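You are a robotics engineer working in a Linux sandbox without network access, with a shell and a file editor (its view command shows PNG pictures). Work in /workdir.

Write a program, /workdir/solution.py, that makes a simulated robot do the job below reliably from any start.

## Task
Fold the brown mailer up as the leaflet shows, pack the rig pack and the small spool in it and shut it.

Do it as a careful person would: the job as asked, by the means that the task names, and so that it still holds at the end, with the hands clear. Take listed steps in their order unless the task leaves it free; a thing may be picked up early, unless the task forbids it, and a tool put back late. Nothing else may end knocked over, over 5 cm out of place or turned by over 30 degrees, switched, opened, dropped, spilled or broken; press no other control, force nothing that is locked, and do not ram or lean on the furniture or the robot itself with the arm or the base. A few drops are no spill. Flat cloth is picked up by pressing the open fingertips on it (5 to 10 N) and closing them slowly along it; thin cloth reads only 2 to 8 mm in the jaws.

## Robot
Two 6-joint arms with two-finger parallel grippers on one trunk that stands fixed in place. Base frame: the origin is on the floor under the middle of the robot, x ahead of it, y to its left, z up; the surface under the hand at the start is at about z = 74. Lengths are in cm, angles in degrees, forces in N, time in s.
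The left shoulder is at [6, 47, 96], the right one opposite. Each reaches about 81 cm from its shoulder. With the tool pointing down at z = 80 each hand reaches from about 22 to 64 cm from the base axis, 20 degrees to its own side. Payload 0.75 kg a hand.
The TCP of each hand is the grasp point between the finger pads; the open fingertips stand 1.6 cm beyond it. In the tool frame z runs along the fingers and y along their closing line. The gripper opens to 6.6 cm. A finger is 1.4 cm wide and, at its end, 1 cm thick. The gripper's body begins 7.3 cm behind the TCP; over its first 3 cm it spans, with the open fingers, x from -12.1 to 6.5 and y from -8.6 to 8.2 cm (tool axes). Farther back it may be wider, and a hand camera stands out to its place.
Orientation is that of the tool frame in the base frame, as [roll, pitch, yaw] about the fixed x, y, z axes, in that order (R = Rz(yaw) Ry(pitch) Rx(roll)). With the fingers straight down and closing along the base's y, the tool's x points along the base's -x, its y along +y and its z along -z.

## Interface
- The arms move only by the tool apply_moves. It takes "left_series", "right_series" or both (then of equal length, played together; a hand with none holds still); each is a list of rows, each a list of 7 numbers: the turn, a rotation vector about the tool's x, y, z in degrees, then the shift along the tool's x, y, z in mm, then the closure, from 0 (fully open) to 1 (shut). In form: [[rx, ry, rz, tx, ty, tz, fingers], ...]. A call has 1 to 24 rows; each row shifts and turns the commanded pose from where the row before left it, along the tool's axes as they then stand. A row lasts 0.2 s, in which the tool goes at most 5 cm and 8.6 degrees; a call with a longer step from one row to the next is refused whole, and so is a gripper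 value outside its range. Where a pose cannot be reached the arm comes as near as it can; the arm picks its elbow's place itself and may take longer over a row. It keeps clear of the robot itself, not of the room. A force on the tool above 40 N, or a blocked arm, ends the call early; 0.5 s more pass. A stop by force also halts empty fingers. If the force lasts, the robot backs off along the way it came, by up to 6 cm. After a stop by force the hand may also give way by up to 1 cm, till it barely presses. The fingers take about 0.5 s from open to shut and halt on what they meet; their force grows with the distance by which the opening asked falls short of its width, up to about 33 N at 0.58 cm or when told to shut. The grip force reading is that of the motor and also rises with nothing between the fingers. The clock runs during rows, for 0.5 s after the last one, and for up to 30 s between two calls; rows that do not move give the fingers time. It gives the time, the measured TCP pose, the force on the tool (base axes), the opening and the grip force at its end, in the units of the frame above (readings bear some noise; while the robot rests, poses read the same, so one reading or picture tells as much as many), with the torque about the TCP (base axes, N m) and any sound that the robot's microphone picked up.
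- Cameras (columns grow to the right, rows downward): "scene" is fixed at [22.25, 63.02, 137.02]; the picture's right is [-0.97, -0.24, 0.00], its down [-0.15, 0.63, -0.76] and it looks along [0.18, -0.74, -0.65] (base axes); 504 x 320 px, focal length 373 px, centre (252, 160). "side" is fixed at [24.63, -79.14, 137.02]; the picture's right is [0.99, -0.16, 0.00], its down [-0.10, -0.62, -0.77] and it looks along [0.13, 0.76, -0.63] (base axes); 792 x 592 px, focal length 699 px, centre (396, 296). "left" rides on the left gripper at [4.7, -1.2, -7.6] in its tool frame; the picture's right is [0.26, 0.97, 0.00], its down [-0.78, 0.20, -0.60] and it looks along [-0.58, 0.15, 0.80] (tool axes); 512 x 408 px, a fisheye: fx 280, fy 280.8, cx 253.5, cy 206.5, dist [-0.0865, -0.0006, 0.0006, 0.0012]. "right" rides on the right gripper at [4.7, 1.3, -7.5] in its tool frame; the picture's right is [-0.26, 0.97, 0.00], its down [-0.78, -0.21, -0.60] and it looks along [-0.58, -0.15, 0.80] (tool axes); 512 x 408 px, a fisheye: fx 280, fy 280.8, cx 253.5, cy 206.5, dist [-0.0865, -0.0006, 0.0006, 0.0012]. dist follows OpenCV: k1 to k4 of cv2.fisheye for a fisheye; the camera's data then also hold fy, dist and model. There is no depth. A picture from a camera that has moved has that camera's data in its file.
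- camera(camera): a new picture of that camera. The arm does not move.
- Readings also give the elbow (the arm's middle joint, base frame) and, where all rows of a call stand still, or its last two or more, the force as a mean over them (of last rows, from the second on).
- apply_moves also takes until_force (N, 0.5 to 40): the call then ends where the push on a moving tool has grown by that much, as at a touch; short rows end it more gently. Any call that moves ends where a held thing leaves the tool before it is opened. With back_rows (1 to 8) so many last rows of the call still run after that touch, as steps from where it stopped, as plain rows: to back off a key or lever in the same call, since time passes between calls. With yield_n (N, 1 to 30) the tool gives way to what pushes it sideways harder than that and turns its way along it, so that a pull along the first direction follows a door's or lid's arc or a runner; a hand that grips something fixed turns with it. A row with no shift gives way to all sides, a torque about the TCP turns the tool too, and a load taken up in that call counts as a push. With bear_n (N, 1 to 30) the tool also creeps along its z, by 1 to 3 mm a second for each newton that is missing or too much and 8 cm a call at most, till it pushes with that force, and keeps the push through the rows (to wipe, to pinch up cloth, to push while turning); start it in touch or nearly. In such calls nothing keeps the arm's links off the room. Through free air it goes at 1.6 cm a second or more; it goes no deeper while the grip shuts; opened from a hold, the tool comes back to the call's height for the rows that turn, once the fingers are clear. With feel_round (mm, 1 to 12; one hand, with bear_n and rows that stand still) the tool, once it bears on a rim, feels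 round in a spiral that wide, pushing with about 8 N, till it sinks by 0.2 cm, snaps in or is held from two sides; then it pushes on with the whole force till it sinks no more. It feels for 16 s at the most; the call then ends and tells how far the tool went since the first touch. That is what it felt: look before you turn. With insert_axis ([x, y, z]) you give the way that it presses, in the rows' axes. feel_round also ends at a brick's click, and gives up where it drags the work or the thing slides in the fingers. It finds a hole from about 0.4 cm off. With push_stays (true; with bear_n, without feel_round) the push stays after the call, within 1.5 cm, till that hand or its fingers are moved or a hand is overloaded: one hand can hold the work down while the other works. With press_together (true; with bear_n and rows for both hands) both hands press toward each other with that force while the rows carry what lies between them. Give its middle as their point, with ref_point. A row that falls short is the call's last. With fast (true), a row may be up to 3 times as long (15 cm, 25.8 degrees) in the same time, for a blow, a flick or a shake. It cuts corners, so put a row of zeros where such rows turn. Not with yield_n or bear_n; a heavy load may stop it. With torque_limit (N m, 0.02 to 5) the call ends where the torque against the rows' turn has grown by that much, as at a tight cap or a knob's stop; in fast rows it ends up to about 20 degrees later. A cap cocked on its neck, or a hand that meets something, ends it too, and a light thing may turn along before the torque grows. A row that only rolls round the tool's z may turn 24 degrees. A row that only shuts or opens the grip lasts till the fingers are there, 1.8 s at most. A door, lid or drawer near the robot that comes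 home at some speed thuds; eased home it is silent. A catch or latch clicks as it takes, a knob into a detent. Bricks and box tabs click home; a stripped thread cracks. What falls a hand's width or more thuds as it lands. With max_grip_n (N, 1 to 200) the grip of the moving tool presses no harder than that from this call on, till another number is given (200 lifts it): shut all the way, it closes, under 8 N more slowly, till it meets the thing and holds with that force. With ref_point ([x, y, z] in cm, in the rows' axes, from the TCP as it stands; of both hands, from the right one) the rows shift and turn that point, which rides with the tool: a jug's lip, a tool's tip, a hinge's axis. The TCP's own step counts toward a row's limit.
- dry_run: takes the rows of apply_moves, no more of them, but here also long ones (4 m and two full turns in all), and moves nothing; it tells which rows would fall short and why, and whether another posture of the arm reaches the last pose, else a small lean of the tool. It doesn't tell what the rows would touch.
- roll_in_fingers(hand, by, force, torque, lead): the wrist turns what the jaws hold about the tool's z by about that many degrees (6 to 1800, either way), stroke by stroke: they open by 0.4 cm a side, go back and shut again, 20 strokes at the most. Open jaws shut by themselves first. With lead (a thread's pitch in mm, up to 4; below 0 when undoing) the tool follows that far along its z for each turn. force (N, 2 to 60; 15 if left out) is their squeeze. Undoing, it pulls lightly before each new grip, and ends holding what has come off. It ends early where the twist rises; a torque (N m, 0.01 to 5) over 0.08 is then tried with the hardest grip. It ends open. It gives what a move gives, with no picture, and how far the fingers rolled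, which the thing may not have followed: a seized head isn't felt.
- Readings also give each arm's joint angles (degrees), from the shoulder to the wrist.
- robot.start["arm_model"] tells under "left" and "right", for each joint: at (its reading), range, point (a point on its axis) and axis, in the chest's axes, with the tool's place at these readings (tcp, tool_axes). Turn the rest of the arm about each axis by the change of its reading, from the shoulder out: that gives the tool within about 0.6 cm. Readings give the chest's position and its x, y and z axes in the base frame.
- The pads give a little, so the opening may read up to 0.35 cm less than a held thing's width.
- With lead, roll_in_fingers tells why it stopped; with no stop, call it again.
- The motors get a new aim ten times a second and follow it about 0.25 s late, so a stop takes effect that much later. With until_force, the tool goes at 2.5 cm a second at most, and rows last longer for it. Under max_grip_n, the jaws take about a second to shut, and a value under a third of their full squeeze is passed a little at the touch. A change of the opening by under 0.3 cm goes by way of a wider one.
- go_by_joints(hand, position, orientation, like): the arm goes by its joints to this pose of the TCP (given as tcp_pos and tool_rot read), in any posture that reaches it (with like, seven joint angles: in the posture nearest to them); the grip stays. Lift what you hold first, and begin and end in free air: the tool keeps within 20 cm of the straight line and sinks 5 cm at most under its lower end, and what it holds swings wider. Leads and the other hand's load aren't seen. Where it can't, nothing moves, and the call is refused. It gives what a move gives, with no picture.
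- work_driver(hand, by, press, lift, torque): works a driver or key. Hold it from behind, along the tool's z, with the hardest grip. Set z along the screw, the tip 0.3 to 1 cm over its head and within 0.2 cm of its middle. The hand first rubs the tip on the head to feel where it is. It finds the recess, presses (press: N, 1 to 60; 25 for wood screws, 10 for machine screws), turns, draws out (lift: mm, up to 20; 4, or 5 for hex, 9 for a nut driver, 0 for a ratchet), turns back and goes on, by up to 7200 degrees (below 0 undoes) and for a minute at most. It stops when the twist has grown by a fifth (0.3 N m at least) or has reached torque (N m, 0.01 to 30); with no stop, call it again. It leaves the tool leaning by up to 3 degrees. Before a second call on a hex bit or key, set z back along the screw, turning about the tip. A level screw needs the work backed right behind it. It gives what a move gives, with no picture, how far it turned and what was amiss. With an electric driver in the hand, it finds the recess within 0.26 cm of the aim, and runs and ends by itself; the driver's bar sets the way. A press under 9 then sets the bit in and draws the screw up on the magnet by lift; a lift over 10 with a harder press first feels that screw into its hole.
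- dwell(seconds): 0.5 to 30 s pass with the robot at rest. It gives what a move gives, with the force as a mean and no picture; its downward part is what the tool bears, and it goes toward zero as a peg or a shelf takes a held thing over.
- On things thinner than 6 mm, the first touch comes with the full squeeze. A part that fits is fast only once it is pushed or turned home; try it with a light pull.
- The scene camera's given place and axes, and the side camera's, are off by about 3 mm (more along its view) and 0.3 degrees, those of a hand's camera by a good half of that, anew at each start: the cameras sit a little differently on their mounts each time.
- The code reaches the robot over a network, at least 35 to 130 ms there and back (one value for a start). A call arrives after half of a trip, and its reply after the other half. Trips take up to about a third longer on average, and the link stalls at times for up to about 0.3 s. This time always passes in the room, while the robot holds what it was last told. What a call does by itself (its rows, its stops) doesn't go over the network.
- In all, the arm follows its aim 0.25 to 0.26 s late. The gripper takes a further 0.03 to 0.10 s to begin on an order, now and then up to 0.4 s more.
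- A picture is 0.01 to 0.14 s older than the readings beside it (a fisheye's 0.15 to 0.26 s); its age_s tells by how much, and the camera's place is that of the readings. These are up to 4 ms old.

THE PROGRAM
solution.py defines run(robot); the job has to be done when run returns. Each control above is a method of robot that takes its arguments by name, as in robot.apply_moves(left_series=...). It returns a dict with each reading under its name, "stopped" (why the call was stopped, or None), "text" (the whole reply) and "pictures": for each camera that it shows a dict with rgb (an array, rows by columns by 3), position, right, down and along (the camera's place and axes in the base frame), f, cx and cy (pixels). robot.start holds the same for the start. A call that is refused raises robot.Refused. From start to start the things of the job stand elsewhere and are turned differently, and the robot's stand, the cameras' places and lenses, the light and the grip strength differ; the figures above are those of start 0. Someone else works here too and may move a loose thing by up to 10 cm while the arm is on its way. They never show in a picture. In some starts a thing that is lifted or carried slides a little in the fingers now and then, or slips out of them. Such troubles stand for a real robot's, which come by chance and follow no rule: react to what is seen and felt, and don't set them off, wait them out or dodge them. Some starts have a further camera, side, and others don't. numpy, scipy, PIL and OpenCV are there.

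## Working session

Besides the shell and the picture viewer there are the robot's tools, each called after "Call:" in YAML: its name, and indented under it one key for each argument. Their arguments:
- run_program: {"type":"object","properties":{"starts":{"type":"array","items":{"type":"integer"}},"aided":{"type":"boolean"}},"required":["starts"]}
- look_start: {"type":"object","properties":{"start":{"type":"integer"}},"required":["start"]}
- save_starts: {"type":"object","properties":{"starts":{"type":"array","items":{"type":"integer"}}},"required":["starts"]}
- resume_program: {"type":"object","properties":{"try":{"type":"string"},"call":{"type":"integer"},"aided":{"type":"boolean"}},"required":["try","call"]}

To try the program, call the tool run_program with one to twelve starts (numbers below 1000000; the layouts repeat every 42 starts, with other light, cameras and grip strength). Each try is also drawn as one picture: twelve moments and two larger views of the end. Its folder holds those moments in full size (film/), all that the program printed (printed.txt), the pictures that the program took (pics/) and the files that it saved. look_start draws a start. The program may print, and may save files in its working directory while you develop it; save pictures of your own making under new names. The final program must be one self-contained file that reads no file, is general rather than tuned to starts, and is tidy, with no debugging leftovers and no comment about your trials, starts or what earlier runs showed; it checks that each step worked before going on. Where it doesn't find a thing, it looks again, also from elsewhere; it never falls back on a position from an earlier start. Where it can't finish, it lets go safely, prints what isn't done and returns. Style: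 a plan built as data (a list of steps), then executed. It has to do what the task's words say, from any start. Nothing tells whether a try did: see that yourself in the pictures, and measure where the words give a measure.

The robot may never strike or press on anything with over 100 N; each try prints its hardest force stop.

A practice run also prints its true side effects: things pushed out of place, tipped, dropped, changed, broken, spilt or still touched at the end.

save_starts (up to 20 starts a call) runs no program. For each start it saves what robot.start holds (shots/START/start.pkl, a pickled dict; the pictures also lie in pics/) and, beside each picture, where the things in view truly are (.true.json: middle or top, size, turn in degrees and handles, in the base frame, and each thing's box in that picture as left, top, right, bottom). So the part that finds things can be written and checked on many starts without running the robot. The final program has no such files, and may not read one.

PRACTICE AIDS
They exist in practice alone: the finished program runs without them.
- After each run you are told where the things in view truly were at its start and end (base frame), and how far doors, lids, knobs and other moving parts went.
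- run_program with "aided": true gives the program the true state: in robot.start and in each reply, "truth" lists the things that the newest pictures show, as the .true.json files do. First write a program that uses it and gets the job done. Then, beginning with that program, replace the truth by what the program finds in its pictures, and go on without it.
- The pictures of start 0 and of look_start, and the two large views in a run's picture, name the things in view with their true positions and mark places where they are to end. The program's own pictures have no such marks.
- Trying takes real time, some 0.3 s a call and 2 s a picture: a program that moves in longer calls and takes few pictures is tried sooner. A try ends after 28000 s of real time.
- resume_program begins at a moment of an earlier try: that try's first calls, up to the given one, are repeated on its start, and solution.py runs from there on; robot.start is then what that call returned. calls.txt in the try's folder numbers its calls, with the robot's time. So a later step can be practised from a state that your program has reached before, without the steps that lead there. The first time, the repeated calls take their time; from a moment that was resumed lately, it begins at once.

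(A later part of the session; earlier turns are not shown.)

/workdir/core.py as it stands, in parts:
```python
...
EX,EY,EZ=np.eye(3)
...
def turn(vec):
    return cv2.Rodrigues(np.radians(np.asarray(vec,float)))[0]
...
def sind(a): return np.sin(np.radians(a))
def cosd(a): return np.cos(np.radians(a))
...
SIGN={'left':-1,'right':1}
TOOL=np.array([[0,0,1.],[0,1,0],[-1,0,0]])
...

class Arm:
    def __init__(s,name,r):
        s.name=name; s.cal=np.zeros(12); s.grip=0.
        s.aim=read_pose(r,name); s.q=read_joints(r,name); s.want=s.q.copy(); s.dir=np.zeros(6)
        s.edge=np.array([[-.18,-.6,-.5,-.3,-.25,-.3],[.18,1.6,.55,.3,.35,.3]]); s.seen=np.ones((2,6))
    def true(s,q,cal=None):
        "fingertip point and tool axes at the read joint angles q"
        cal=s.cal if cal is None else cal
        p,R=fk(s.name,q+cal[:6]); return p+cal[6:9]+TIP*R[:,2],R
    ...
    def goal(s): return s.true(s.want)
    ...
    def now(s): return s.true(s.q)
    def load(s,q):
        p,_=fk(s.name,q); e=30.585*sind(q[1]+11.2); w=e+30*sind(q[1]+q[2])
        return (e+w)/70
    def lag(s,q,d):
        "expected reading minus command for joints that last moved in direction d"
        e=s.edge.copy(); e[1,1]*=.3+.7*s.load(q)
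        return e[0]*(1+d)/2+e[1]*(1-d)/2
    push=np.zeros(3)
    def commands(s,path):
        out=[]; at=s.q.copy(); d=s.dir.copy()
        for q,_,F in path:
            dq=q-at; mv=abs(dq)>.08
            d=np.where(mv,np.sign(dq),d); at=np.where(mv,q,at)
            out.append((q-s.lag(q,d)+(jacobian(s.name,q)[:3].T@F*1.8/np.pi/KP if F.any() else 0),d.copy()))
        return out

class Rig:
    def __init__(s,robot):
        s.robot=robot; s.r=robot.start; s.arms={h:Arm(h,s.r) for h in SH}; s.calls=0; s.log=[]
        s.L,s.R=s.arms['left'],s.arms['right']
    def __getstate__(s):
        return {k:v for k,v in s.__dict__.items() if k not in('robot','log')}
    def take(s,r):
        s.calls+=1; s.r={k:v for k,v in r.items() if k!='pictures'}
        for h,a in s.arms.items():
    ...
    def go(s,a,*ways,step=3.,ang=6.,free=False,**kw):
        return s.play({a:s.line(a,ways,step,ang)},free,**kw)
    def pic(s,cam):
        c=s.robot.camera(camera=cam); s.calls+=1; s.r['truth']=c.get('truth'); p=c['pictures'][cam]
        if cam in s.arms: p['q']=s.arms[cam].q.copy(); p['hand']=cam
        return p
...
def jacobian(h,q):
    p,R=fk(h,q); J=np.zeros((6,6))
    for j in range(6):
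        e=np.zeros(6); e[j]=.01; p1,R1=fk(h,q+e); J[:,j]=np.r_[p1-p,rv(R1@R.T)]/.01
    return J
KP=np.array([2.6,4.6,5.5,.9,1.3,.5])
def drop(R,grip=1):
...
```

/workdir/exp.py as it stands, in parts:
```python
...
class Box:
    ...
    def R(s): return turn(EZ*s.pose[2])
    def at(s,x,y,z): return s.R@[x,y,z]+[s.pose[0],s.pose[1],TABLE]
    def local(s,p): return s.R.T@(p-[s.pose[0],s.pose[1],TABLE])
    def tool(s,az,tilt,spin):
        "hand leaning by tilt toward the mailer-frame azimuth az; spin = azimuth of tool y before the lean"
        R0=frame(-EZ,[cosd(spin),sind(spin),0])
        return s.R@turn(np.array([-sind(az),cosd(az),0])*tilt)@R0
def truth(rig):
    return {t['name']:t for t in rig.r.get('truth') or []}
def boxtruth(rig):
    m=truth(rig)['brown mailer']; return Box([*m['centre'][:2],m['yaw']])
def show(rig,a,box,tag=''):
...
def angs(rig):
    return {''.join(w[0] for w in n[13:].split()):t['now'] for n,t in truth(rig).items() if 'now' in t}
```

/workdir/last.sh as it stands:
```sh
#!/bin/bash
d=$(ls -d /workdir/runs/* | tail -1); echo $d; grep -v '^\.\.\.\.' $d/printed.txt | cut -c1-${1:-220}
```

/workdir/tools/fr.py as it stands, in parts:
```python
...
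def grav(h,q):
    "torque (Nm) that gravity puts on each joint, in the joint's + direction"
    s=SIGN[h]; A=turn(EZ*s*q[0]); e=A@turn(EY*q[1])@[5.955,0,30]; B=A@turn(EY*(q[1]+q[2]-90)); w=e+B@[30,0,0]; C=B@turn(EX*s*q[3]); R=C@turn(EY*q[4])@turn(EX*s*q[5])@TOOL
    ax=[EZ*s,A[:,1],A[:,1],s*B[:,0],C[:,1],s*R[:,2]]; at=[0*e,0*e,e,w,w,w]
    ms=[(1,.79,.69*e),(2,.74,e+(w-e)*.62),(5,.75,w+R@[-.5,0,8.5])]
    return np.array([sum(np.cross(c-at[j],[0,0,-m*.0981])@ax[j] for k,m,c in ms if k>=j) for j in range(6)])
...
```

View /workdir/runs/020_start0/film/06_63s.png

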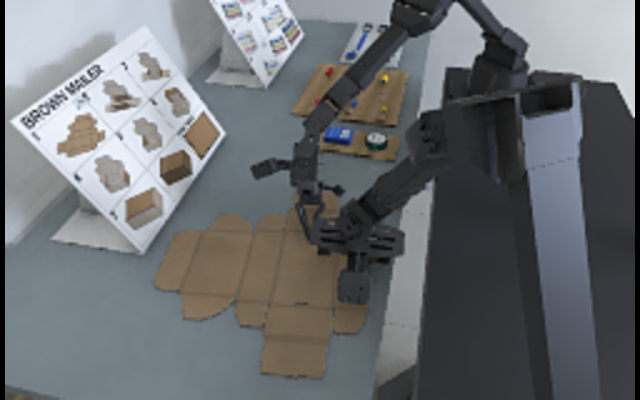

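```bash
cd /workdir && cat tools/fr.py && python3 tools/fr.py | head -60; cat runs/022_start0/printed.txt | cut -c1-200 | head -30
```

```text
import sys; sys.path.insert(0,'/workdir')
from core import *
def grav(h,q):
    "torque (Nm) that gravity puts on each joint, in the joint's + direction"
    s=SIGN[h]; A=turn(EZ*s*q[0]); e=A@turn(EY*q[1])@[5.955,0,30]; B=A@turn(EY*(q[1]+q[2]-90)); w=e+B@[30,0,0]; C=B@turn(EX*s*q[3]); R=C@turn(EY*q[4])@turn(EX*s*q[5])@TOOL
    ax=[EZ*s,A[:,1],A[:,1],s*B[:,0],C[:,1],s*R[:,2]]; at=[0*e,0*e,e,w,w,w]
    ms=[(1,.79,.69*e),(2,.74,e+(w-e)*.62),(5,.75,w+R@[-.5,0,8.5])]
    return np.array([sum(np.cross(c-at[j],[0,0,-m*.0981])@ax[j] for k,m,c in ms if k>=j) for j in range(6)])
if __name__=='__main__':
  for st in (0,13,20):
    D=pickle.load(open(f'/workdir/runs/021_start{st}/fr.pkl','rb'))
    for h in SH:
        d=[x for x in D if x[0]==h]; c=np.array([x[1] for x in d]); q=np.array([x[2] for x in d]); dr=np.array([x[3] for x in d]); q0=np.array([x[4] for x in d])
        G=np.array([grav(h,x) for x in q]); o=f'{st} {h[0]} '
        for j in range(6):
            ok=(q[:,j]-q0[:,j])*dr[:,j]>.3; g=G[ok,j]; s=dr[ok,j]; y=(q-c)[ok,j]
            A=np.c_[g,-s,-s*abs(g),np.ones(len(g))]
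            x=np.linalg.solve(A.T@A+np.eye(4)*.01,A.T@y); o+=f'| {x} {np.std(y-A@x):.2f} '
        print(o.replace('  ',' '))
        # stiffness from force readings
        T=np.array([jacobian(h,x[2])[:3].T@x[5]*1.8/np.pi+jacobian(h,x[2])[3:].T@x[6] for x in d])
        print('    KP',np.array([np.linalg.lstsq(np.c_[(q-c)[:,j],G[:,j],np.ones(len(q))],T[:,j],rcond=None)[0] for j in range(6)]).T[:2].ravel(),'g',abs(G).min(0)[1:3],abs(G).max(0))
0 l | [ 0.  0.16 0.  -0.01] 0.12 | [0.18 0.42 0.09 0.1 ] 0.14 | [ 0.02 0.67 -0.06 0.29] 0.19 | [ 0.62 0.21 0.14 -0.02] 0.24 | [ 0.33 0.38 -0.71 0.01] 0.19 | [-0.31 0.2  1.42 -0.01] 0.30 
    KP [ 0.3   0.33  1.31  0.11  0.05 -0.01  0.    0.01  0.17  0.08  0.47  0.39] g [2.79 2.51] [0.   7.85 3.74 0.39 0.26 0.02]
0 r | [ 0.  0.18 0.  -0.02] 0.09 | [0.14 0.47 0.09 0.25] 0.14 | [ 0.26 -0.26 0.19 -0.49] 0.22 | [ 0.77 0.18 -0.01 -0.04] 0.18 | [-0.03 0.34 -0.4  0.02] 0.20 | [ 0.82 0.18 -0.58 -0.02] 0.22 
    KP [ 0.42  0.3   1.37  0.12  0.26  0.02  0.    0.02 -0.12  0.07  0.36 -0.26] g [5.04 2.94] [0.   7.53 3.7  0.34 0.28 0.02]
13 l | [ 0.  0.15 0.  -0.03] 0.13 | [0.19 0.68 0.07 0.05] 0.11 | [ 0.04 0.67 -0.08 0.21] 0.15 | [ 0.86 0.23 -0.04 -0.01] 0.28 | [-0.1  0.2  0.52 0.04] 0.17 | [ 1.85 0.17 -2.  -0.05] 0.37 
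    KP [ 0.27  0.24  1.79  0.1   0.33  0.    0.   -0.05 -0.43  0.02  0.04  0.69] g [3.19 2.66] [0.   6.34 3.56 0.35 0.38 0.02]
13 r | [ 0.  0.13 0.  -0.01] 0.09 | [0.14 0.73 0.06 0.37] 0.14 | [ 0.16 0.04 0.13 -0.14] 0.22 | [ 1.2  0.24 -0.32 -0.05] 0.16 | [ 0.84 0.2  0.33 -0.08] 0.18 | [2.  0.24 0.29 0. ] 0.22 
    KP [ 0.5   0.23  1.47  0.02  0.24  0.01  0.   -0.08 -0.18  0.08  0.86  0.5 ] g [5.31 2.95] [0.   8.11 3.77 0.33 0.38 0.02]
20 l | [0.  0.22 0.  0.01] 0.12 | [0.16 0.54 0.08 0.22] 0.17 | [ 0.16 0.15 0.07 -0.27] 0.23 | [ 0.85 0.27 -0.13 -0.02] 0.19 | [0.63 0.17 0.07 0.05] 0.21 | [-0.31 0.26 -0.64 0.07] 0.28 
    KP [ 0.15  0.29  1.34 -0.03  0.42  0.01  0.   -0.06 -0.28  0.2  -0.43  0.09] g [2.25 2.58] [0.   8.07 3.61 0.36 0.22 0.02]
20 r | [ 0.  0.16 0.  -0.01] 0.13 | [ 0.25 0.61 0.07 -0.42] 0.18 | [-0.16 0.56 0.01 0.92] 0.27 | [ 0.43 0.16 0.18 -0.07] 0.26 | [0.66 0.22 0.25 0.02] 0.21 | [2.82 0.17 2.42 0.04] 0.33 
    KP [ 0.26  0.23  1.29  0.01  0.23 -0.    0.    0.13  0.44  0.19  0.65  0.12] g [5.72 2.91] [0.   8.18 3.73 0.33 0.36 0.03]
[-0.22  0.33  0.28  0.18 -0.05  0.  ] [-0.12 -0.36 -0.04  0.01  0.14  0.02] [-1.33 -0.15  0.78] [-0. -0.  1.]
[-0.19  0.39  0.25  0.12  0.02  0.07] [-0.15 -0.05  0.33 -0.04  0.3   0.01] [-1.34 -0.17  0.45] [-1. -0.  1.]
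[-0.16  0.15  0.24  0.15  0.05  0.08] [-0.18 -1.81 -0.51  0.02  0.35  0.05] [-1.25 -0.16  0.36] [-1. -0.  4.]
[-0.13 -0.2   0.25  0.04  0.33  0.18] [-0.22 -3.21 -0.3   0.01  0.98  0.05] [-1.24 -0.14  0.35] [-4. -2.  9.]
[-0.15 -0.54  0.21  0.11  0.62  0.02] [-0.07 -4.77 -0.4   0.01  1.53  0.05] [-1.2  -0.12  0.35] [-6. -3. 13.]
[-0.15 -0.89  0.24  0.04  0.67  0.08] [-0.2  -6.5  -0.84  0.02  1.83  0.04] [-1.13 -0.06  0.34] [-7. -4. 17.]
[-0.16 -1.23  0.24  0.1   0.93  0.03] [-0.51 -7.34 -0.64 -0.13  2.29  0.02] [-1.09 -0.04  0.33] [-9. -4. 20.]
[-0.18 -1.59  0.24  0.1   0.92  0.02] [-0.18 -8.61 -1.19  0.07  2.35  0.06] [-0.98  0.05  0.33] [-9. -5. 23.]
[-0.16 -1.94  0.23  0.03  1.    0.09] [-0.06 -9.32 -1.18  0.01  2.6   0.02] [-0.88  0.11  0.33] [-10.  -6.  24.]
[-0.16 -1.53  0.12  0.03  0.71  0.08] [-0.03 -8.79 -1.12  0.06  2.35  0.02] [-0.86  0.13  0.33] [-9. -6. 23.]
[-0.16 -1.16  0.09  0.03  0.37  0.07] [-0.26 -8.08 -1.31 -0.05  1.95  0.01] [-0.86  0.13  0.33] [-8. -4. 21.]
[-0.16 -0.81  0.07  0.04  0.03  0.06] [-0.28 -7.18 -1.88 -0.06  1.18  0.  ] [-0.86  0.13  0.34] [-5. -3. 17.]
[-0.15 -0.48  0.08  0.04 -0.31  0.06] [-0.26 -5.82 -2.28 -0.08  0.36 -0.01] [-0.86  0.12  0.35] [-2. -1. 13.]
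[-0.14 -0.13  0.1   0.05 -0.67  0.07] [-0.38 -4.49 -2.58 -0.05 -0.33  0.05] [-0.86  0.11  0.35] [1. 1. 9.]
[-0.14  0.24  0.04  0.08 -0.48 -0.06] [ 0.   -2.57 -1.77  0.05 -0.43  0.01] [-1.    0.01  0.36] [1. 1. 4.]
[-0.11  0.53  0.16  0.02 -0.45  0.  ] [-0.2  -1.39 -0.78 -0.05 -0.15  0.01] [-1.17 -0.1   0.36] [-0.  0.  3.]
[-0.1   0.89  0.15 -0.02 -0.58  0.03] [-0.04 -1.25 -1.08  0.01 -0.41  0.03] [-1.23 -0.14  0.36] [1. 1. 2.]
[-0.11  1.2   0.22  0.05 -0.68 -0.03] [-0.15 -1.83 -2.04 -0.04 -0.89 -0.  ] [-1.33 -0.22  0.37] [3. 2. 2.]
time: 78.3
left_tcp_pos: [37.58, 10.54, 75.98]
left_tool_rot: [179.4, -1.4, -172.2]
left_ft_force: [2.7, -3.2, 0.1]
left_mean force: [2.71, -2.67, 1.93]
left_torque: [-0.1, -0.1, 0.0]
left_grip_width: 0.0
left_finger_force: 25.5
left_joint angles: [48.7, 42.7, 0.0, 84.2, 1.1, 54.3, 55.9]
left_elbow: [22.46, 28.18, 114.12]
right_tcp_pos: [34.13, -22.06, 95.71]
right_tool_rot: [-176.4, 0.0, 177.4]
```

```bash
cd /workdir && python3 - <<'E'
import re
s=open('core.py').read()
a=s.index("    def load(s,q):"); b=s.index("class Rig:")
s=s[:a]+'''    def lag(s,q,d):
        "expected reading minus command for joints that last moved in direction d"
        g=grav(s.name,q)
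        mid=np.array([0,.15,.35,0,0,0])+g*[0,.17,0,.7,.5,0]; half=np.array([.17,.55+.08*abs(g[1]),.45,.22,.22,.22])
        return mid-d*half+s.edge[0]*(1+d)/2+s.edge[1]*(1-d)/2
    push=np.zeros(3)
    def commands(s,path):
        out=[]; at=s.q.copy(); d=s.dir.copy()
        for q,_,F in path:
            dq=q-at; mv=abs(dq)>.08
            d=np.where(mv,np.sign(dq),d); at=np.where(mv,q,at); e=d.copy(); bend=0
            if F.any():
                T=jacobian(s.name,q)[:3].T@F*1.8/np.pi; bend=T/KP
                if T[1]>1: e[1]=max(e[1],.3)
            out.append((q-s.lag(q,e)+bend,d.copy()))
        return out

'''+s[b:]
s=s.replace("s.edge=np.array([[-.18,-.6,-.5,-.3,-.25,-.3],[.18,1.6,.55,.3,.35,.3]]); s.seen=np.ones((2,6))","s.edge=np.zeros((2,6)); s.seen=np.ones((2,6))")
s=s.replace("class Arm:",'''def grav(h,q):
    "torque (Nm) that gravity puts on each joint, in the joint's + direction"
    s=SIGN[h]; A=turn(EZ*s*q[0]); e=A@turn(EY*q[1])@[5.955,0,30]; B=A@turn(EY*(q[1]+q[2]-90)); w=e+B@[30,0,0]; C=B@turn(EX*s*q[3]); R=C@turn(EY*q[4])@turn(EX*s*q[5])@TOOL
    ax=[EZ*s,A[:,1],A[:,1],s*B[:,0],C[:,1],s*R[:,2]]; at=[0*e,0*e,e,w,w,w]
    ms=[(1,.79,.69*e),(2,.74,e+(w-e)*.62),(5,.75,w+R@[-.5,0,8.5])]
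    return np.array([sum(m*.0981*((c-at[j])[0]*ax[j][1]-(c-at[j])[1]*ax[j][0]) for k,m,c in ms if k>=j) for j in range(6)])
class Arm:''')
s=s.replace("KP=np.array([2.6,4.6,5.5,.9,1.3,.5])","KP=np.array([2.6,4.4,5.5,.9,1.7,.5])")
open('core.py','w').write(s)
E
python3 - <<'E'
import sys; sys.path.insert(0,'/workdir'); sys.path.insert(0,'/workdir/tools')
from core import *
import fr, core
q=np.array([48,42,84,10,54,55.]); print(core.grav('left',q),fr.grav('left',q))
E
cat > solution.py <<'E'
import sys; sys.path.insert(0,'/workdir')
from exp import *
def run(robot):
    rig,kw=load(robot,'s1'); box=kw['box']; L,R=rig.L,rig.R
    for a in (L,R): a.edge=np.zeros((2,6)); a.seen=np.ones((2,6))
    rig.pic('side'); box=boxtruth(rig)
    X=-3.5; n=box.R@EY
    def pose(th,w,c):
        "inner pad edge at c from hinge"
        Rt=box.tool(90,th,270); u=n*cosd(th)-EZ*sind(th)
        if th>=0: p=box.at(X,-5.15+c+.85,.3)-(w/2+.85)*u
        else: p=box.at(X,-5.15+c,max(.3,(w+.85)*sind(-th)))-w/2*u
        return p,Rt
    G=lambda w:1-w/6.6
    def rep(tag):
        A=angs(rig); m=truth(rig)['brown mailer']; p,Rn=L.now; z=box.R.T@Rn[:,2]
        print(tag,box.local(p)-box.local(L.goal[0]),'th %.1f'%np.degrees(np.arctan2(-z[1],-z[2])),'w',rig.r['left_grip_width'],rig.r['left_finger_force'],(box.R.T@rig.r['left_ft_force']).round(0),A.get('fw'),box.local(np.array(m['centre']))[:2],m['yaw'],m['tilt'])
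    p,Rt=pose(-6,6.6,.2)
    rig.go(L,(p+4*EZ,Rt,0),(p+2.5*EZ,),(p+.7*EZ,),free=True); rep('pre')
    rig.go(L,dict(p=p,push=-2*EZ,rows=2)); rep('down')
    rig.go(L,dict(p=pose(-6,6.4,.65)[0],grip=G(6.3),rows=3)); rep('in')
    way=lambda th,w,c,F,g,**k:dict(p=pose(th,w,c)[0],R=pose(th,w,c)[1],push=-F*EZ,grip=g,**k)
    rig.go(L,way(-2.5,6.3,.55,15,G(6.3),rows=4)); rep('flat')
    rig.go(L,way(-2,6.2,.5,16,1,rows=5),max_grip_n=10); rep('squeeze')
    rig.go(L,way(4,6.2,.5,16,1,rows=6)); rep('up')
    rig.go(L,way(16,6.1,.5,16,1,rows=6)); rep('up')
    rig.go(L,way(32,6.0,.5,16,1,rows=6)); rep('up')
    rig.go(L,way(48,5.8,.5,16,1,rows=6)); rep('up'); rig.pic('side'); rig.pic('scene')
    rig.go(L,way(45,6.6,.5,10,0,rows=4),max_grip_n=200); rep('open')
    p,Rt=pose(45,6.6,.5)
    rig.go(L,dict(p=p+2*EZ,push=0*EZ)); rep('off')
E
```

```text
[ 0.    7.79  2.9  -0.05  0.02  0.  ] [ 0.    7.79  2.9  -0.05  0.02  0.  ]
```

Call:
resume_program:
  try: "014_start0"
  call: 36
  aided: true

```text
start 0: the program ran to its end; ended at 72 s after 14 calls; force stops 1, the hardest at 40 N; side effects: none; picture: runs/023_start0/film.png
truly, at the start (base frame, cm): brown mailer middle [35.6, 3.3, 74.1], turned -72.0 degrees; rig pack middle [41.0, -31.7, 75.7], turned -92.0 degrees; brown mailer inside top [36.0, 3.5, 74.3], turned -72.0 degrees; small spool middle [31.7, -31.4, 75.7], turned -92.0 degrees; brown mailer back wall middle [43.3, 5.8, 74.1], turned to -0.0 degrees (shut 90.0, open 0.0); brown mailer front wall middle [28.0, 0.9, 74.1], turned to 0.0 degrees (shut 90.0, open 0.0); brown mailer left outer wall middle [32.1, 14.5, 74.1], turned to -0.0 degrees (shut 90.0, open 0.0); blue beaded hook middle [41.2, -47.6, 75.6], turned -96.0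 degrees; brown mailer left back ear middle [39.9, 16.0, 74.1], turned to 0.0 degrees (shut 90.0, open 0.0); brown mailer left front ear middle [24.8, 11.2, 74.1], turned to -0.0 degrees (shut 90.0, open 0.0); red beaded hook middle [50.9, -46.2, 75.6], turned -76.0 degrees; brown mailer left wall top middle [31.1, 17.6, 74.1], turned to -0.0 degrees (shut 90.0, open 0.0); yellow beaded hook middle [32.7, -45.8, 75.6], turned -82.0 degrees; brown mailer right outer wall middle [39.2, -7.9, 74.1], turned to -0.0 degrees (shut 90.0, open 0.0); order board middle [36.5, -31.6, 74.4], turned -92.0 degrees; brown mailer right back ear middle [46.4, -4.5, 74.1], turned to 0.0 degrees (shut 90.0, open 0.0)
truly, at the end (base frame, cm): brown mailer middle [38.6, 9.3, 74.2], turned -82.0 degrees; rig pack middle [41.0, -31.7, 75.7], turned -92.0 degrees; brown mailer inside top [39.0, 9.3, 74.3], turned -82.0 degrees; small spool middle [31.7, -31.4, 75.7], turned -92.0 degrees; brown mailer front wall middle [30.7, 8.2, 74.6], turned to 9.3 degrees (shut 90.0, open 0.0); brown mailer left front ear middle [29.3, 18.8, 74.6], turned to 0.0 degrees (shut 90.0, open 0.0); brown mailer left outer wall middle [36.9, 20.9, 74.2], turned to 0.5 degrees (shut 90.0, open 0.0); brown mailer left wall top middle [36.5, 24.1, 74.2], turned to 0.1 degrees (shut 90.0, open 0.0); brown mailer right front ear middle [32.3, -2.5, 74.6], turned to 0.2 degrees (shut 90.0, open 0.0); brown mailer back wall middle [46.6, 10.4, 74.2], turned to -0.0 degrees (shut 90.0, open 0.0); brown mailer left back ear middle [44.9, 21.0, 74.2], turned to 0.6 degrees (shut 90.0, open 0.0); brown mailer left inner wall middle [36.0, 27.2, 74.2], turned to 0.0 degrees (shut 90.0, open 0.0); brown mailer right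 outer wall middle [40.2, -2.4, 74.2], turned to 0.4 degrees (shut 90.0, open 0.0); brown mailer right wall top middle [40.7, -5.6, 74.2], turned to 0.0 degrees (shut 90.0, open 0.0); brown mailer right back ear middle [47.9, -0.2, 74.2], turned to 0.2 degrees (shut 90.0, open 0.0); brown mailer lid middle [54.4, 11.5, 74.2], turned to -0.0 degrees (shut 90.0, open 0.0)
truly, parts that move: brown mailer back wall turns from 90 (shut) to 0 (open) degrees: -0 at the start, -0 to -0 on the way, -0 at the end; brown mailer front wall turns from 90 (shut) to 0 (open) degrees: 0 at the start, 0 to 19.8 on the way, 9.3 at the end; brown mailer left outer wall turns from 90 (shut) to 0 (open) degrees: -0 at the start, -0 to 0.8 on the way, 0.5 at the end; brown mailer left back ear turns from 90 (shut) to 0 (open) degrees: 0 at the start, 0 to 0.6 on the way, 0.6 at the end; brown mailer left front ear turns from 90 (shut) to 0 (open) degrees: -0 at the start, -0 to -0 on the way, 0 at the end; brown mailer left wall top turns from 90 (shut) to 0 (open) degrees: -0 at the start, -0 to 0.1 on the way, 0.1 at the end; brown mailer right outer wall turns from 90 (shut) to 0 (open) degrees: -0 at the start, -0 to 0.4 on the way, 0.4 at the end; brown mailer right back ear turns from 90 (shut) to 0 (open) degrees: 0 at the start, 0 to 0.3 on the way, 0.2 at the end
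pre [-0.45 -0.17 -0.23] th -5.9 w 6.61 0.1 [-3. -1.  0.] 0.2 [0. 0.] -81.0 0
down [-0.03 -0.13  0.08] th -5.9 w 6.61 0.0 [-7. -3.  8.] 0.2 [0. 0.] -81.0 0
in [ 0.05 -0.68  0.06] th -5.8 w 6.44 3.3 [-8. -9.  9.] 0.2 [0. 0.] -81.0 0
flat [ 0.04 -0.59  0.02] th -2.2 w 6.35 2.1 [-7. -6. 20.] 0.2 [0. 0.] -81.0 0
squeeze [ 0.08 -0.35  0.01] th -2.1 w 5.87 9.5 [-3. -5. 19.] 0.2 [0. 0.] -81.0 0
up [ 0.06 -0.34 -0.02] th 4.1 w 5.83 8.4 [-5. -5. 18.] 6.9 [0. 0.] -81.0 0
up [ 0.05 -0.38 -0.15] th 15.9 w 5.77 8.4 [-5. -5. 18.] 19.8 [0. 0.] -81.0 0
up [-0.04  0.06 -0.51] th 31.6 w 4.15 0.1 [ 0. -1.  9.] 9.2 [-0.02 -0.1 ] -81.0 0
up [-0.72 -0.12 -1.68] th 47.5 w 0.68 0.1 [-4. -4.  1.] 9.2 [-0.31 -0.66] -81.0 0
   !! stopped in row 2 (left hand): the force on the tool passed its limit at 40 N (the readings are from after the stop); the commanded pose is now the measured one ['stopped in row 2 (left hand): the force on the tool passed its limit at 40 N (the readings are from after the stop); the commanded pose is now the measured one']
open [0. 0. 0.] th 48.1 w 3.2 0.2 [-2. -2.  1.] 9.2 [ 0.1  -0.02] -82.0 0
off [0.21 0.29 0.75] th 47.5 w 6.57 0.0 [ 2.  2. -2.] 9.3 [0.29 0.56] -82.0 0
```

```bash
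cd /workdir
cat > solution.py <<'E'
import sys; sys.path.insert(0,'/workdir')
from exp import *
def run(robot):
    rig,kw=load(robot,'s1'); box=kw['box']; L,R=rig.L,rig.R
    for a in (L,R): a.edge=np.zeros((2,6)); a.seen=np.ones((2,6))
    rig.pic('side'); box=boxtruth(rig)
    X=-3.5; n=box.R@EY
    def pose(th,w,c):
        "inner pad edge at c from hinge"
        Rt=box.tool(90,th,270); u=n*cosd(th)-EZ*sind(th)
        if th>=0: p=box.at(X,-5.15+c+.85,.3)-(w/2+.85)*u
        else: p=box.at(X,-5.15+c,max(.3,(w+.85)*sind(-th)))-w/2*u
        return p,Rt
    G=lambda w:1-w/6.6
    def rep(tag):
        A=angs(rig); m=truth(rig)['brown mailer']; p,Rn=L.now; z=box.R.T@Rn[:,2]
        print(tag,box.local(p)-box.local(L.goal[0]),'th %.1f'%np.degrees(np.arctan2(-z[1],-z[2])),'w',rig.r['left_grip_width'],rig.r['left_finger_force'],(box.R.T@rig.r['left_ft_force']).round(0),A.get('fw'),box.local(np.array(m['centre']))[:2],m['yaw'],m['tilt'])
    way=lambda th,w,c,F,g,**k:dict(p=pose(th,w,c)[0],R=pose(th,w,c)[1],push=-F*EZ,grip=g,**k)
    p,Rt=pose(-4,6.6,.4)
    rig.go(L,(p+4*EZ,Rt,0),(p+2.5*EZ,),(p+.7*EZ,),free=True); rep('pre')
    for stage,(top,w) in enumerate(((25,5.9),(45,5.9),(45,5.),(45,3.))):
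        rig.go(L,way(-2.5,6.6,.4,14,0,rows=3)); rep('flat')
        rig.go(L,way(-2.5,w,.3,16,1,rows=6),max_grip_n=18); rep('squeeze')
        w=rig.r['left_grip_width']
        rig.go(L,way(top/2,w,.3,16,1,rows=5)); rep('up'); w=rig.r['left_grip_width']
        rig.go(L,way(top,w,.3,16,1,rows=4)); rep('up'); w=rig.r['left_grip_width']
        if stage==2: rig.pic('side'); rig.pic('scene')
        w=min(6.6,w+.8)
        rig.go(L,way(top,w,.3,12,G(w),rows=3),way(15,w,.3,12,G(w)),way(0,6.6,.4,8,0),max_grip_n=200); rep('open')
        p,Rt=pose(-4,6.6,.4)
        rig.go(L,dict(p=p+1*EZ,R=Rt,push=0*EZ)); rep('off')
E
```

```text
(no output)
```

Call:
resume_program:
  try: "014_start0"
  call: 36
  aided: true

```text
start 0: the program ran to its end; ended at 96 s after 28 calls; force stops 1, the hardest at 40 N; side effects: none; picture: runs/024_start0/film.png
truly, at the start (base frame, cm): brown mailer middle [35.6, 3.3, 74.1], turned -72.0 degrees; rig pack middle [41.0, -31.7, 75.7], turned -92.0 degrees; brown mailer inside top [36.0, 3.5, 74.3], turned -72.0 degrees; small spool middle [31.7, -31.4, 75.7], turned -92.0 degrees; brown mailer back wall middle [43.3, 5.8, 74.1], turned to -0.0 degrees (shut 90.0, open 0.0); brown mailer front wall middle [28.0, 0.9, 74.1], turned to 0.0 degrees (shut 90.0, open 0.0); brown mailer left outer wall middle [32.1, 14.5, 74.1], turned to -0.0 degrees (shut 90.0, open 0.0); blue beaded hook middle [41.2, -47.6, 75.6], turned -96.0 degrees; brown mailer left back ear middle [39.9, 16.0, 74.1], turned to 0.0 degrees (shut 90.0, open 0.0); brown mailer left front ear middle [24.8, 11.2, 74.1], turned to -0.0 degrees (shut 90.0, open 0.0); red beaded hook middle [50.9, -46.2, 75.6], turned -76.0 degrees; brown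 mailer left wall top middle [31.1, 17.6, 74.1], turned to -0.0 degrees (shut 90.0, open 0.0); yellow beaded hook middle [32.7, -45.8, 75.6], turned -82.0 degrees; brown mailer right outer wall middle [39.2, -7.9, 74.1], turned to -0.0 degrees (shut 90.0, open 0.0); order board middle [36.5, -31.6, 74.4], turned -92.0 degrees; brown mailer right back ear middle [46.4, -4.5, 74.1], turned to 0.0 degrees (shut 90.0, open 0.0)
truly, at the end (base frame, cm): brown mailer middle [43.1, 8.7, 74.2], turned -85.0 degrees; rig pack middle [41.0, -31.7, 75.7], turned -92.0 degrees; brown mailer inside top [43.5, 8.8, 74.3], turned -85.0 degrees; small spool middle [31.7, -31.4, 75.7], turned -92.0 degrees; brown mailer front wall middle [35.1, 8.0, 74.2], turned to -0.0 degrees (shut 90.0, open 0.0); brown mailer left front ear middle [34.3, 18.7, 74.2], turned to 1.3 degrees (shut 90.0, open 0.0); brown mailer right front ear middle [36.2, -2.7, 74.2], turned to 1.0 degrees (shut 90.0, open 0.0); brown mailer left outer wall middle [42.0, 20.4, 74.2], turned to 0.0 degrees (shut 90.0, open 0.0); brown mailer left wall top middle [41.7, 23.7, 74.2], turned to 0.0 degrees (shut 90.0, open 0.0); brown mailer left inner wall middle [41.4, 26.8, 74.2], turned to 0.0 degrees (shut 90.0, open 0.0); brown mailer right outer wall middle [44.2, -3.0, 74.2], turned to 0.0 degrees (shut 90.0, open 0.0); brown mailer back wall middle [51.2, 9.5, 74.2], turned to -0.0 degrees (shut 90.0, open 0.0); brown mailer left back ear middle [50.0, 20.2, 74.2], turned to 0.3 degrees (shut 90.0, open 0.0); brown mailer right wall top middle [44.5, -6.2, 74.2], turned to 0.0 degrees (shut 90.0, open 0.0); order board middle [36.5, -31.6, 74.4], turned -92.0 degrees; brown mailer right inner wall middle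 [44.8, -9.3, 74.2], turned to -0.0 degrees (shut 90.0, open 0.0)
truly, parts that move: brown mailer back wall turns from 90 (shut) to 0 (open) degrees: -0 at the start, -0 to -0 on the way, -0 at the end; brown mailer front wall turns from 90 (shut) to 0 (open) degrees: 0 at the start, 0 to 0.7 on the way, -0 at the end; brown mailer left outer wall turns from 90 (shut) to 0 (open) degrees: -0 at the start, -0 to 0.2 on the way, 0 at the end; brown mailer left back ear turns from 90 (shut) to 0 (open) degrees: 0 at the start, 0 to 0.3 on the way, 0.3 at the end; brown mailer left front ear turns from 90 (shut) to 0 (open) degrees: -0 at the start, -0 to 1.3 on the way, 1.3 at the end; brown mailer left wall top turns from 90 (shut) to 0 (open) degrees: -0 at the start, -0 to -0 on the way, 0 at the end; brown mailer right outer wall turns from 90 (shut) to 0 (open) degrees: -0 at the start, -0 to 0.3 on the way, 0 at the end; brown mailer right back ear turns from 90 (shut) to 0 (open) degrees: 0 at the start, 0 to 0.5 on the way, 0.4 at the end
pre [-0.26 -0.1  -0.16] th -3.9 w 6.61 0.1 [-1. -0.  0.] 0.2 [0. 0.] -81.0 0
flat [-0.2  -0.15  0.05] th -2.4 w 6.61 0.0 [-7. -3. 20.] 0.2 [0. 0.] -81.0 0
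squeeze [-0.13 -0.3   0.04] th -2.1 w 6.03 16.0 [-10.  -8.  23.] 0.1 [ 0.1  -0.02] -81.0 0
   !! stopped in row 2 (left hand): the force on the tool passed its limit at 40 N (the readings are from after the stop); the commanded pose is now the measured one ['stopped in row 2 (left hand): the force on the tool passed its limit at 40 N (the readings are from after the stop); the commanded pose is now the measured one']
up [0. 0. 0.] th -2.0 w 5.99 1.4 [-1. -1.  2.] 0.3 [ 0.1  -0.02] -81.0 0
up [-0.3   0.06 -0.6 ] th 24.6 w 2.07 0.0 [-2. -2.  0.] 0.7 [0.16 0.38] -81.0 0
open [0.21 0.35 0.07] th -0.2 w 6.59 0.1 [3. 4. 3.] 0.0 [0.66 1.62] -83.0 0
off [0.77 0.26 0.94] th -4.5 w 6.59 0.0 [ 3.  2. -0.] 0.0 [0.55 1.53] -83.0 0
flat [-0.03 -0.08  0.06] th -2.3 w 6.59 0.0 [-4. -2.  9.] 0.0 [0.55 1.53] -83.0 0
squeeze [ 0.04 -0.05  0.06] th -2.6 w 4.09 14.9 [-4. -4. 14.] 0.0 [0.58 1.12] -82.0 0
up [-0.33  0.02 -0.64] th 22.4 w 0.0 0.0 [-3. -2.  0.] 0.0 [0.48 1.14] -83.0 0
up [ 0.03 -0.29 -0.09] th 44.5 w 0.0 25.5 [-5. -7. 10.] 0.0 [0.87 2.29] -83.0 0
open [0.15 0.44 0.06] th -0.2 w 6.61 0.1 [2. 4. 6.] 0.0 [0.9 3.1] -83.0 0
off [0.6  0.28 1.01] th -4.6 w 6.61 0.1 [ 3.  1. -1.] 0.0 [0.88 3.  ] -83.0 0
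flat [-0.08 -0.17  0.04] th -2.3 w 6.61 0.0 [-4. -2.  7.] 0.0 [0.88 3.  ] -83.0 0
squeeze [-0.03  0.08  0.11] th -2.4 w 2.81 5.7 [-2. -1.  8.] 0.0 [0.87 2.29] -83.0 0
up [-0.14 -0.22 -0.51] th 22.1 w 0.0 25.8 [-2. -4.  4.] 0.0 [0.8  2.51] -83.0 0
up [ 0.05 -0.22 -0.06] th 44.5 w 0.0 25.4 [-5. -7. 11.] 0.0 [1.07 3.58] -83.0 0
open [0.06 0.4  0.08] th -0.3 w 6.61 0.0 [4. 4. 3.] 0.0 [1.07 4.18] -84.0 0
off [0.45 0.27 1.08] th -4.3 w 6.61 0.1 [ 4.  2. -2.] -0.0 [1.07 4.18] -84.0 0
flat [-0.31 -0.15  0.04] th -2.3 w 6.61 0.0 [-5. -2.  8.] 0.0 [1.07 4.18] -84.0 0
squeeze [-0.05 -0.34  0.06] th -2.4 w 2.44 0.1 [-5. -3. 10.] 0.0 [1.3  3.74] -84.0 0
up [-0.07 -0.2  -0.44] th 22.0 w 0.01 0.0 [-2. -3.  4.] 0.0 [1.27 3.54] -83.0 0
up [ 0.09 -0.29 -0.09] th 44.3 w 0.01 0.0 [-4. -7. 11.] 0.0 [1.53 4.52] -84.0 0
open [0.17 0.55 0.08] th -0.1 w 6.6 1.0 [4. 3. 5.] -0.0 [1.62 5.11] -85.0 0
off [0.6  0.21 0.88] th -4.6 w 6.58 0.0 [ 3.  2. -2.] -0.0 [1.59 4.91] -85.0 0
```

```bash
cd /workdir && ./last.sh | head -14
```

```text
/workdir/runs/024_start0
pre [-0.26 -0.1  -0.16] th -3.9 w 6.61 0.1 [-1. -0.  0.] 0.2 [0. 0.] -81.0 0
flat [-0.2  -0.15  0.05] th -2.4 w 6.61 0.0 [-7. -3. 20.] 0.2 [0. 0.] -81.0 0
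squeeze [-0.13 -0.3   0.04] th -2.1 w 6.03 16.0 [-10.  -8.  23.] 0.1 [ 0.1  -0.02] -81.0 0
   !! stopped in row 2 (left hand): the force on the tool passed its limit at 40 N (the readings are from after the stop); the commanded pose is now the measured one ['stopped in row 2 (left hand): the force on the tool 
up [0. 0. 0.] th -2.0 w 5.99 1.4 [-1. -1.  2.] 0.3 [ 0.1  -0.02] -81.0 0
up [-0.3   0.06 -0.6 ] th 24.6 w 2.07 0.0 [-2. -2.  0.] 0.7 [0.16 0.38] -81.0 0
open [0.21 0.35 0.07] th -0.2 w 6.59 0.1 [3. 4. 3.] 0.0 [0.66 1.62] -83.0 0
off [0.77 0.26 0.94] th -4.5 w 6.59 0.0 [ 3.  2. -0.] 0.0 [0.55 1.53] -83.0 0
flat [-0.03 -0.08  0.06] th -2.3 w 6.59 0.0 [-4. -2.  9.] 0.0 [0.55 1.53] -83.0 0
squeeze [ 0.04 -0.05  0.06] th -2.6 w 4.09 14.9 [-4. -4. 14.] 0.0 [0.58 1.12] -82.0 0
up [-0.33  0.02 -0.64] th 22.4 w 0.0 0.0 [-3. -2.  0.] 0.0 [0.48 1.14] -83.0 0
up [ 0.03 -0.29 -0.09] th 44.5 w 0.0 25.5 [-5. -7. 10.] 0.0 [0.87 2.29] -83.0 0
open [0.15 0.44 0.06] th -0.2 w 6.61 0.1 [2. 4. 6.] 0.0 [0.9 3.1] -83.0 0
```

```bash
cd /workdir && python3 - <<'E'
s=open('core.py').read()
s=s.replace("""                if T[1]>1: e[1]=max(e[1],.3)
""","""                e*=max(0,1-np.linalg.norm(F)/8)
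""")
open('core.py','w').write(s)
s=open('solution.py').read()
s=s.replace("""        w=rig.r['left_grip_width']
        rig.go(L,way(top/2,w,.3,16,1,rows=5)); rep('up'); w=rig.r['left_grip_width']
""","""        w=rig.r['left_grip_width']
        rig.go(L,way(top/2,w,.3,16,1,rows=5)); rep('up'); w=rig.r['left_grip_width']
        if rig.r['stopped'] or rig.r['left_finger_force']<5: return
""").replace("way(-2.5,6.6,.4,14,0,rows=3)","way(-2.5,6.6,.4,16,0,rows=3)").replace("max_grip_n=18","max_grip_n=16")
open('solution.py','w').write(s)
E
```

```text
(no output)
```

Call:
resume_program:
  try: "014_start0"
  call: 36
  aided: true

```text
start 0: the program ran to its end; ended at 66 s after 5 calls; force stops 0; side effects: post box front is still touched; picture: runs/025_start0/film.png
truly, at the start (base frame, cm): brown mailer middle [35.6, 3.3, 74.1], turned -72.0 degrees; rig pack middle [41.0, -31.7, 75.7], turned -92.0 degrees; brown mailer inside top [36.0, 3.5, 74.3], turned -72.0 degrees; small spool middle [31.7, -31.4, 75.7], turned -92.0 degrees; brown mailer back wall middle [43.3, 5.8, 74.1], turned to -0.0 degrees (shut 90.0, open 0.0); brown mailer front wall middle [28.0, 0.9, 74.1], turned to 0.0 degrees (shut 90.0, open 0.0); brown mailer left outer wall middle [32.1, 14.5, 74.1], turned to -0.0 degrees (shut 90.0, open 0.0); blue beaded hook middle [41.2, -47.6, 75.6], turned -96.0 degrees; brown mailer left back ear middle [39.9, 16.0, 74.1], turned to 0.0 degrees (shut 90.0, open 0.0); brown mailer left front ear middle [24.8, 11.2, 74.1], turned to -0.0 degrees (shut 90.0, open 0.0); red beaded hook middle [50.9, -46.2, 75.6], turned -76.0 degrees; brown mailer left wall top middle [31.1, 17.6, 74.1], turned to -0.0 degrees (shut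 90.0, open 0.0); yellow beaded hook middle [32.7, -45.8, 75.6], turned -82.0 degrees; brown mailer right outer wall middle [39.2, -7.9, 74.1], turned to -0.0 degrees (shut 90.0, open 0.0); order board middle [36.5, -31.6, 74.4], turned -92.0 degrees; brown mailer right back ear middle [46.4, -4.5, 74.1], turned to 0.0 degrees (shut 90.0, open 0.0)
truly, at the end (base frame, cm): brown mailer middle [38.6, 9.4, 74.2], turned -81.0 degrees; rig pack middle [41.0, -31.7, 75.7], turned -92.0 degrees; brown mailer inside top [38.9, 9.5, 74.3], turned -81.0 degrees; small spool middle [31.7, -31.4, 75.7], turned -92.0 degrees; brown mailer front wall middle [30.6, 8.2, 74.2], turned to 0.0 degrees (shut 90.0, open 0.0); brown mailer left front ear middle [29.1, 18.9, 74.2], turned to 0.5 degrees (shut 90.0, open 0.0); brown mailer left outer wall middle [36.8, 21.0, 74.2], turned to 0.2 degrees (shut 90.0, open 0.0); brown mailer left wall top middle [36.3, 24.2, 74.2], turned to -0.0 degrees (shut 90.0, open 0.0); brown mailer right front ear middle [32.3, -2.4, 74.2], turned to 0.3 degrees (shut 90.0, open 0.0); brown mailer back wall middle [46.5, 10.6, 74.2], turned to -0.0 degrees (shut 90.0, open 0.0); brown mailer left inner wall middle [35.8, 27.3, 74.2], turned to -0.0 degrees (shut 90.0, open 0.0); brown mailer left back ear middle [44.8, 21.2, 74.2], turned to 0.3 degrees (shut 90.0, open 0.0); brown mailer right outer wall middle [40.3, -2.2, 74.2], turned to 0.0 degrees (shut 90.0, open 0.0); brown mailer right wall top middle [40.8, -5.4, 74.2], turned to -0.0 degrees (shut 90.0, open 0.0); brown mailer right back ear middle [48.0, 0.0, 74.2], turned to 0.3 degrees (shut 90.0, open 0.0); brown mailer right inner wall middle [41.3, -8.5, 74.2], turned to -0.0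 degrees (shut 90.0, open 0.0)
truly, parts that move: brown mailer back wall turns from 90 (shut) to 0 (open) degrees: -0 at the start, -0 to -0 on the way, -0 at the end; brown mailer front wall turns from 90 (shut) to 0 (open) degrees: 0 at the start, 0 to 0.7 on the way, 0 at the end; brown mailer left outer wall turns from 90 (shut) to 0 (open) degrees: -0 at the start, -0 to 0.3 on the way, 0.2 at the end; brown mailer left back ear turns from 90 (shut) to 0 (open) degrees: 0 at the start, 0 to 0.3 on the way, 0.3 at the end; brown mailer left front ear turns from 90 (shut) to 0 (open) degrees: -0 at the start, -0 to 0.5 on the way, 0.5 at the end; brown mailer left wall top turns from 90 (shut) to 0 (open) degrees: -0 at the start, -0 to -0 on the way, -0 at the end; brown mailer right outer wall turns from 90 (shut) to 0 (open) degrees: -0 at the start, -0 to 0.2 on the way, 0 at the end; brown mailer right back ear turns from 90 (shut) to 0 (open) degrees: 0 at the start, 0 to 0.3 on the way, 0.3 at the end
pre [-0.4  -0.21 -0.23] th -3.7 w 6.61 0.1 [-2. -1.  0.] 0.2 [0. 0.] -81.0 0
flat [-0.32 -0.34  0.05] th -2.3 w 6.61 0.0 [-6. -3. 14.] 0.2 [0. 0.] -81.0 0
squeeze [-0.02 -0.64  0.1 ] th -2.2 w 4.42 14.3 [-3. -6. 12.] 0.7 [0.28 0.46] -81.0 0
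up [-0.24 -0.11 -0.3 ] th 12.1 w 0.91 0.1 [-2. -0.  4.] 0.1 [0.19 0.58] -81.0 0
```

```bash
cd /workdir && python3 - <<'E'
s=open('solution.py').read()
s=s.replace("way(-2.5,6.6,.4,16,0,rows=3)","way(-2.5,6.6,.4,22,0,rows=3)").replace("max_grip_n=16","max_grip_n=11").replace(".3,16,1",".3,22,1").replace("(25,5.9)","(22,5.9)")
s=s.replace("way(top,w,.3,12,G(w),rows=3),way(15,w,.3,12,G(w)),way(0,6.6,.4,8,0)","way(top,w,.3,12,G(w),rows=3),way(10,w,.3,12,G(w)),dict(p=pose(0,6.6,.4)[0]+.5*EZ,R=pose(0,6.6,.4)[1],push=0*EZ,grip=0)")
open('solution.py','w').write(s)
E
```

```text
(no output)
```

Call:
resume_program:
  try: "014_start0"
  call: 36
  aided: true

```text
start 0: the program ran to its end; ended at 81 s after 11 calls; force stops 1, the hardest at 40 N; side effects: none; picture: runs/026_start0/film.png
truly, at the start (base frame, cm): brown mailer middle [35.6, 3.3, 74.1], turned -72.0 degrees; rig pack middle [41.0, -31.7, 75.7], turned -92.0 degrees; brown mailer inside top [36.0, 3.5, 74.3], turned -72.0 degrees; small spool middle [31.7, -31.4, 75.7], turned -92.0 degrees; brown mailer back wall middle [43.3, 5.8, 74.1], turned to -0.0 degrees (shut 90.0, open 0.0); brown mailer front wall middle [28.0, 0.9, 74.1], turned to 0.0 degrees (shut 90.0, open 0.0); brown mailer left outer wall middle [32.1, 14.5, 74.1], turned to -0.0 degrees (shut 90.0, open 0.0); blue beaded hook middle [41.2, -47.6, 75.6], turned -96.0 degrees; brown mailer left back ear middle [39.9, 16.0, 74.1], turned to 0.0 degrees (shut 90.0, open 0.0); brown mailer left front ear middle [24.8, 11.2, 74.1], turned to -0.0 degrees (shut 90.0, open 0.0); red beaded hook middle [50.9, -46.2, 75.6], turned -76.0 degrees; brown mailer left wall top middle [31.1, 17.6, 74.1], turned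 to -0.0 degrees (shut 90.0, open 0.0); yellow beaded hook middle [32.7, -45.8, 75.6], turned -82.0 degrees; brown mailer right outer wall middle [39.2, -7.9, 74.1], turned to -0.0 degrees (shut 90.0, open 0.0); order board middle [36.5, -31.6, 74.4], turned -92.0 degrees; brown mailer right back ear middle [46.4, -4.5, 74.1], turned to 0.0 degrees (shut 90.0, open 0.0)
truly, at the end (base frame, cm): brown mailer middle [38.9, 9.3, 74.2], turned -83.0 degrees; rig pack middle [41.0, -31.7, 75.7], turned -92.0 degrees; brown mailer inside top [39.3, 9.4, 74.3], turned -83.0 degrees; small spool middle [31.7, -31.4, 75.7], turned -92.0 degrees; brown mailer front wall middle [30.9, 8.3, 74.6], turned to 8.2 degrees (shut 90.0, open 0.0); brown mailer left front ear middle [29.7, 19.0, 74.5], turned to 0.0 degrees (shut 90.0, open 0.0); brown mailer left outer wall middle [37.4, 21.0, 74.2], turned to 0.2 degrees (shut 90.0, open 0.0); brown mailer left wall top middle [37.0, 24.2, 74.2], turned to -0.0 degrees (shut 90.0, open 0.0); brown mailer right front ear middle [32.4, -2.3, 74.5], turned to 0.2 degrees (shut 90.0, open 0.0); brown mailer back wall middle [46.9, 10.3, 74.2], turned to -0.0 degrees (shut 90.0, open 0.0); brown mailer left inner wall middle [36.6, 27.3, 74.2], turned to -0.0 degrees (shut 90.0, open 0.0); brown mailer left back ear middle [45.3, 21.0, 74.2], turned to 0.3 degrees (shut 90.0, open 0.0); brown mailer right outer wall middle [40.3, -2.3, 74.2], turned to 0.1 degrees (shut 90.0, open 0.0); brown mailer right wall top middle [40.7, -5.6, 74.2], turned to -0.0 degrees (shut 90.0, open 0.0); brown mailer right back ear middle [48.1, -0.3, 74.2], turned to 0.3 degrees (shut 90.0, open 0.0); brown mailer right inner wall middle [41.1, -8.7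, 74.2], turned to -0.0 degrees (shut 90.0, open 0.0)
truly, parts that move: brown mailer back wall turns from 90 (shut) to 0 (open) degrees: -0 at the start, -0 to -0 on the way, -0 at the end; brown mailer front wall turns from 90 (shut) to 0 (open) degrees: 0 at the start, 0 to 26.7 on the way, 8.2 at the end; brown mailer left outer wall turns from 90 (shut) to 0 (open) degrees: -0 at the start, -0 to 0.7 on the way, 0.2 at the end; brown mailer left back ear turns from 90 (shut) to 0 (open) degrees: 0 at the start, 0 to 0.3 on the way, 0.3 at the end; brown mailer left front ear turns from 90 (shut) to 0 (open) degrees: -0 at the start, -0 to -0 on the way, 0 at the end; brown mailer left wall top turns from 90 (shut) to 0 (open) degrees: -0 at the start, -0 to -0 on the way, -0 at the end; brown mailer right outer wall turns from 90 (shut) to 0 (open) degrees: -0 at the start, -0 to 0.1 on the way, 0.1 at the end; brown mailer right back ear turns from 90 (shut) to 0 (open) degrees: 0 at the start, 0 to 0.3 on the way, 0.3 at the end
pre [-0.42 -0.16 -0.26] th -3.9 w 6.61 0.1 [-2. -1.  0.] 0.2 [0. 0.] -81.0 0
flat [-0.33 -0.36  0.05] th -2.3 w 6.61 0.0 [-7. -3. 19.] 0.2 [0. 0.] -81.0 0
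squeeze [-0.3  -0.46  0.04] th -2.1 w 5.93 8.9 [-9. -6. 20.] 0.1 [ 0.08 -0.11] -81.0 0
up [-0.31 -0.39 -0.07] th 10.9 w 5.82 9.8 [-6. -5. 17.] 14.3 [ 0.08 -0.11] -81.0 0
up [-0.3  -0.43 -0.1 ] th 21.7 w 5.71 9.2 [-7. -7. 17.] 26.7 [ 0.08 -0.11] -81.0 0
   !! stopped in row 2 (left hand): the force on the tool passed its limit at 40 N (the readings are from after the stop); the commanded pose is now the measured one ['stopped in row 2 (left hand): the force on the tool passed its limit at 40 N (the readings are from after the stop); the commanded pose is now the measured one']
open [0. 0. 0.] th 21.8 w 6.01 0.0 [-1. -0.  8.] 7.2 [0.11 0.08] -81.0 0
off [0.83 0.15 0.95] th -4.5 w 6.6 0.1 [ 3.  2. -1.] 7.2 [0.24 0.27] -81.0 0
flat [ 0.   -0.19  0.08] th -2.7 w 6.6 0.0 [-0.  1.  7.] 7.2 [0.24 0.27] -81.0 0
squeeze [ 0.03 -0.51  0.09] th -2.4 w 5.32 8.8 [-2. -4.  9.] 7.4 [0.31 0.05] -81.0 0
up [-0.18 -0.03 -0.2 ] th 21.5 w 3.93 0.1 [-3. -2.  4.] 8.2 [0.34 0.86] -83.0 0
```

```bash
cd /workdir && python3 - <<'E'
s=open('solution.py').read()
a=s.index("    for stage,")
s=s[:a]+'''    print(robot.dry_run(left_series=[[0,0,0,0,0,0,0]])['text']); print(L.aim[0])
    phi=0
    for stage,(top,w) in enumerate(((22,5.9),(42,5.9),(42,5.),(42,3.))):
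        rig.go(L,way(-2.5,6.6,.5,22,0,rows=3)); rep('flat')
        w=5.8*cosd(phi)+.2
        rig.go(L,way(-2.5,w,.3,22,1,rows=6),max_grip_n=11); rep('squeeze')
        w=rig.r['left_grip_width']
        rig.go(L,way(top/2,w,.3,22,1,rows=5)); rep('up'); w=rig.r['left_grip_width']
        if rig.r['stopped'] or rig.r['left_finger_force']<5: return
        rig.go(L,way(top,w,.3,22,1,rows=4)); rep('up'); w=rig.r['left_grip_width']
        if stage==2: rig.pic('side'); rig.pic('scene')
        rig.go(L,way(top-14,w,.3,14,1,rows=3)); rep('back')
        up=lambda th,w,g:dict(p=pose(th,w,.3)[0]+.6*EZ,R=pose(th,w,.3)[1],push=0*EZ,grip=g)
        rig.go(L,way(top-14,w,.3,3,1),up(top-14,6.6,0),up(-3,6.6,0)); rep('open')
        phi=angs(rig)['fw']
        if rig.r['stopped']: return
        rig.pic('side'); box=boxtruth(rig)
'''
open('solution.py','w').write(s)
E
```

```text
(no output)
```

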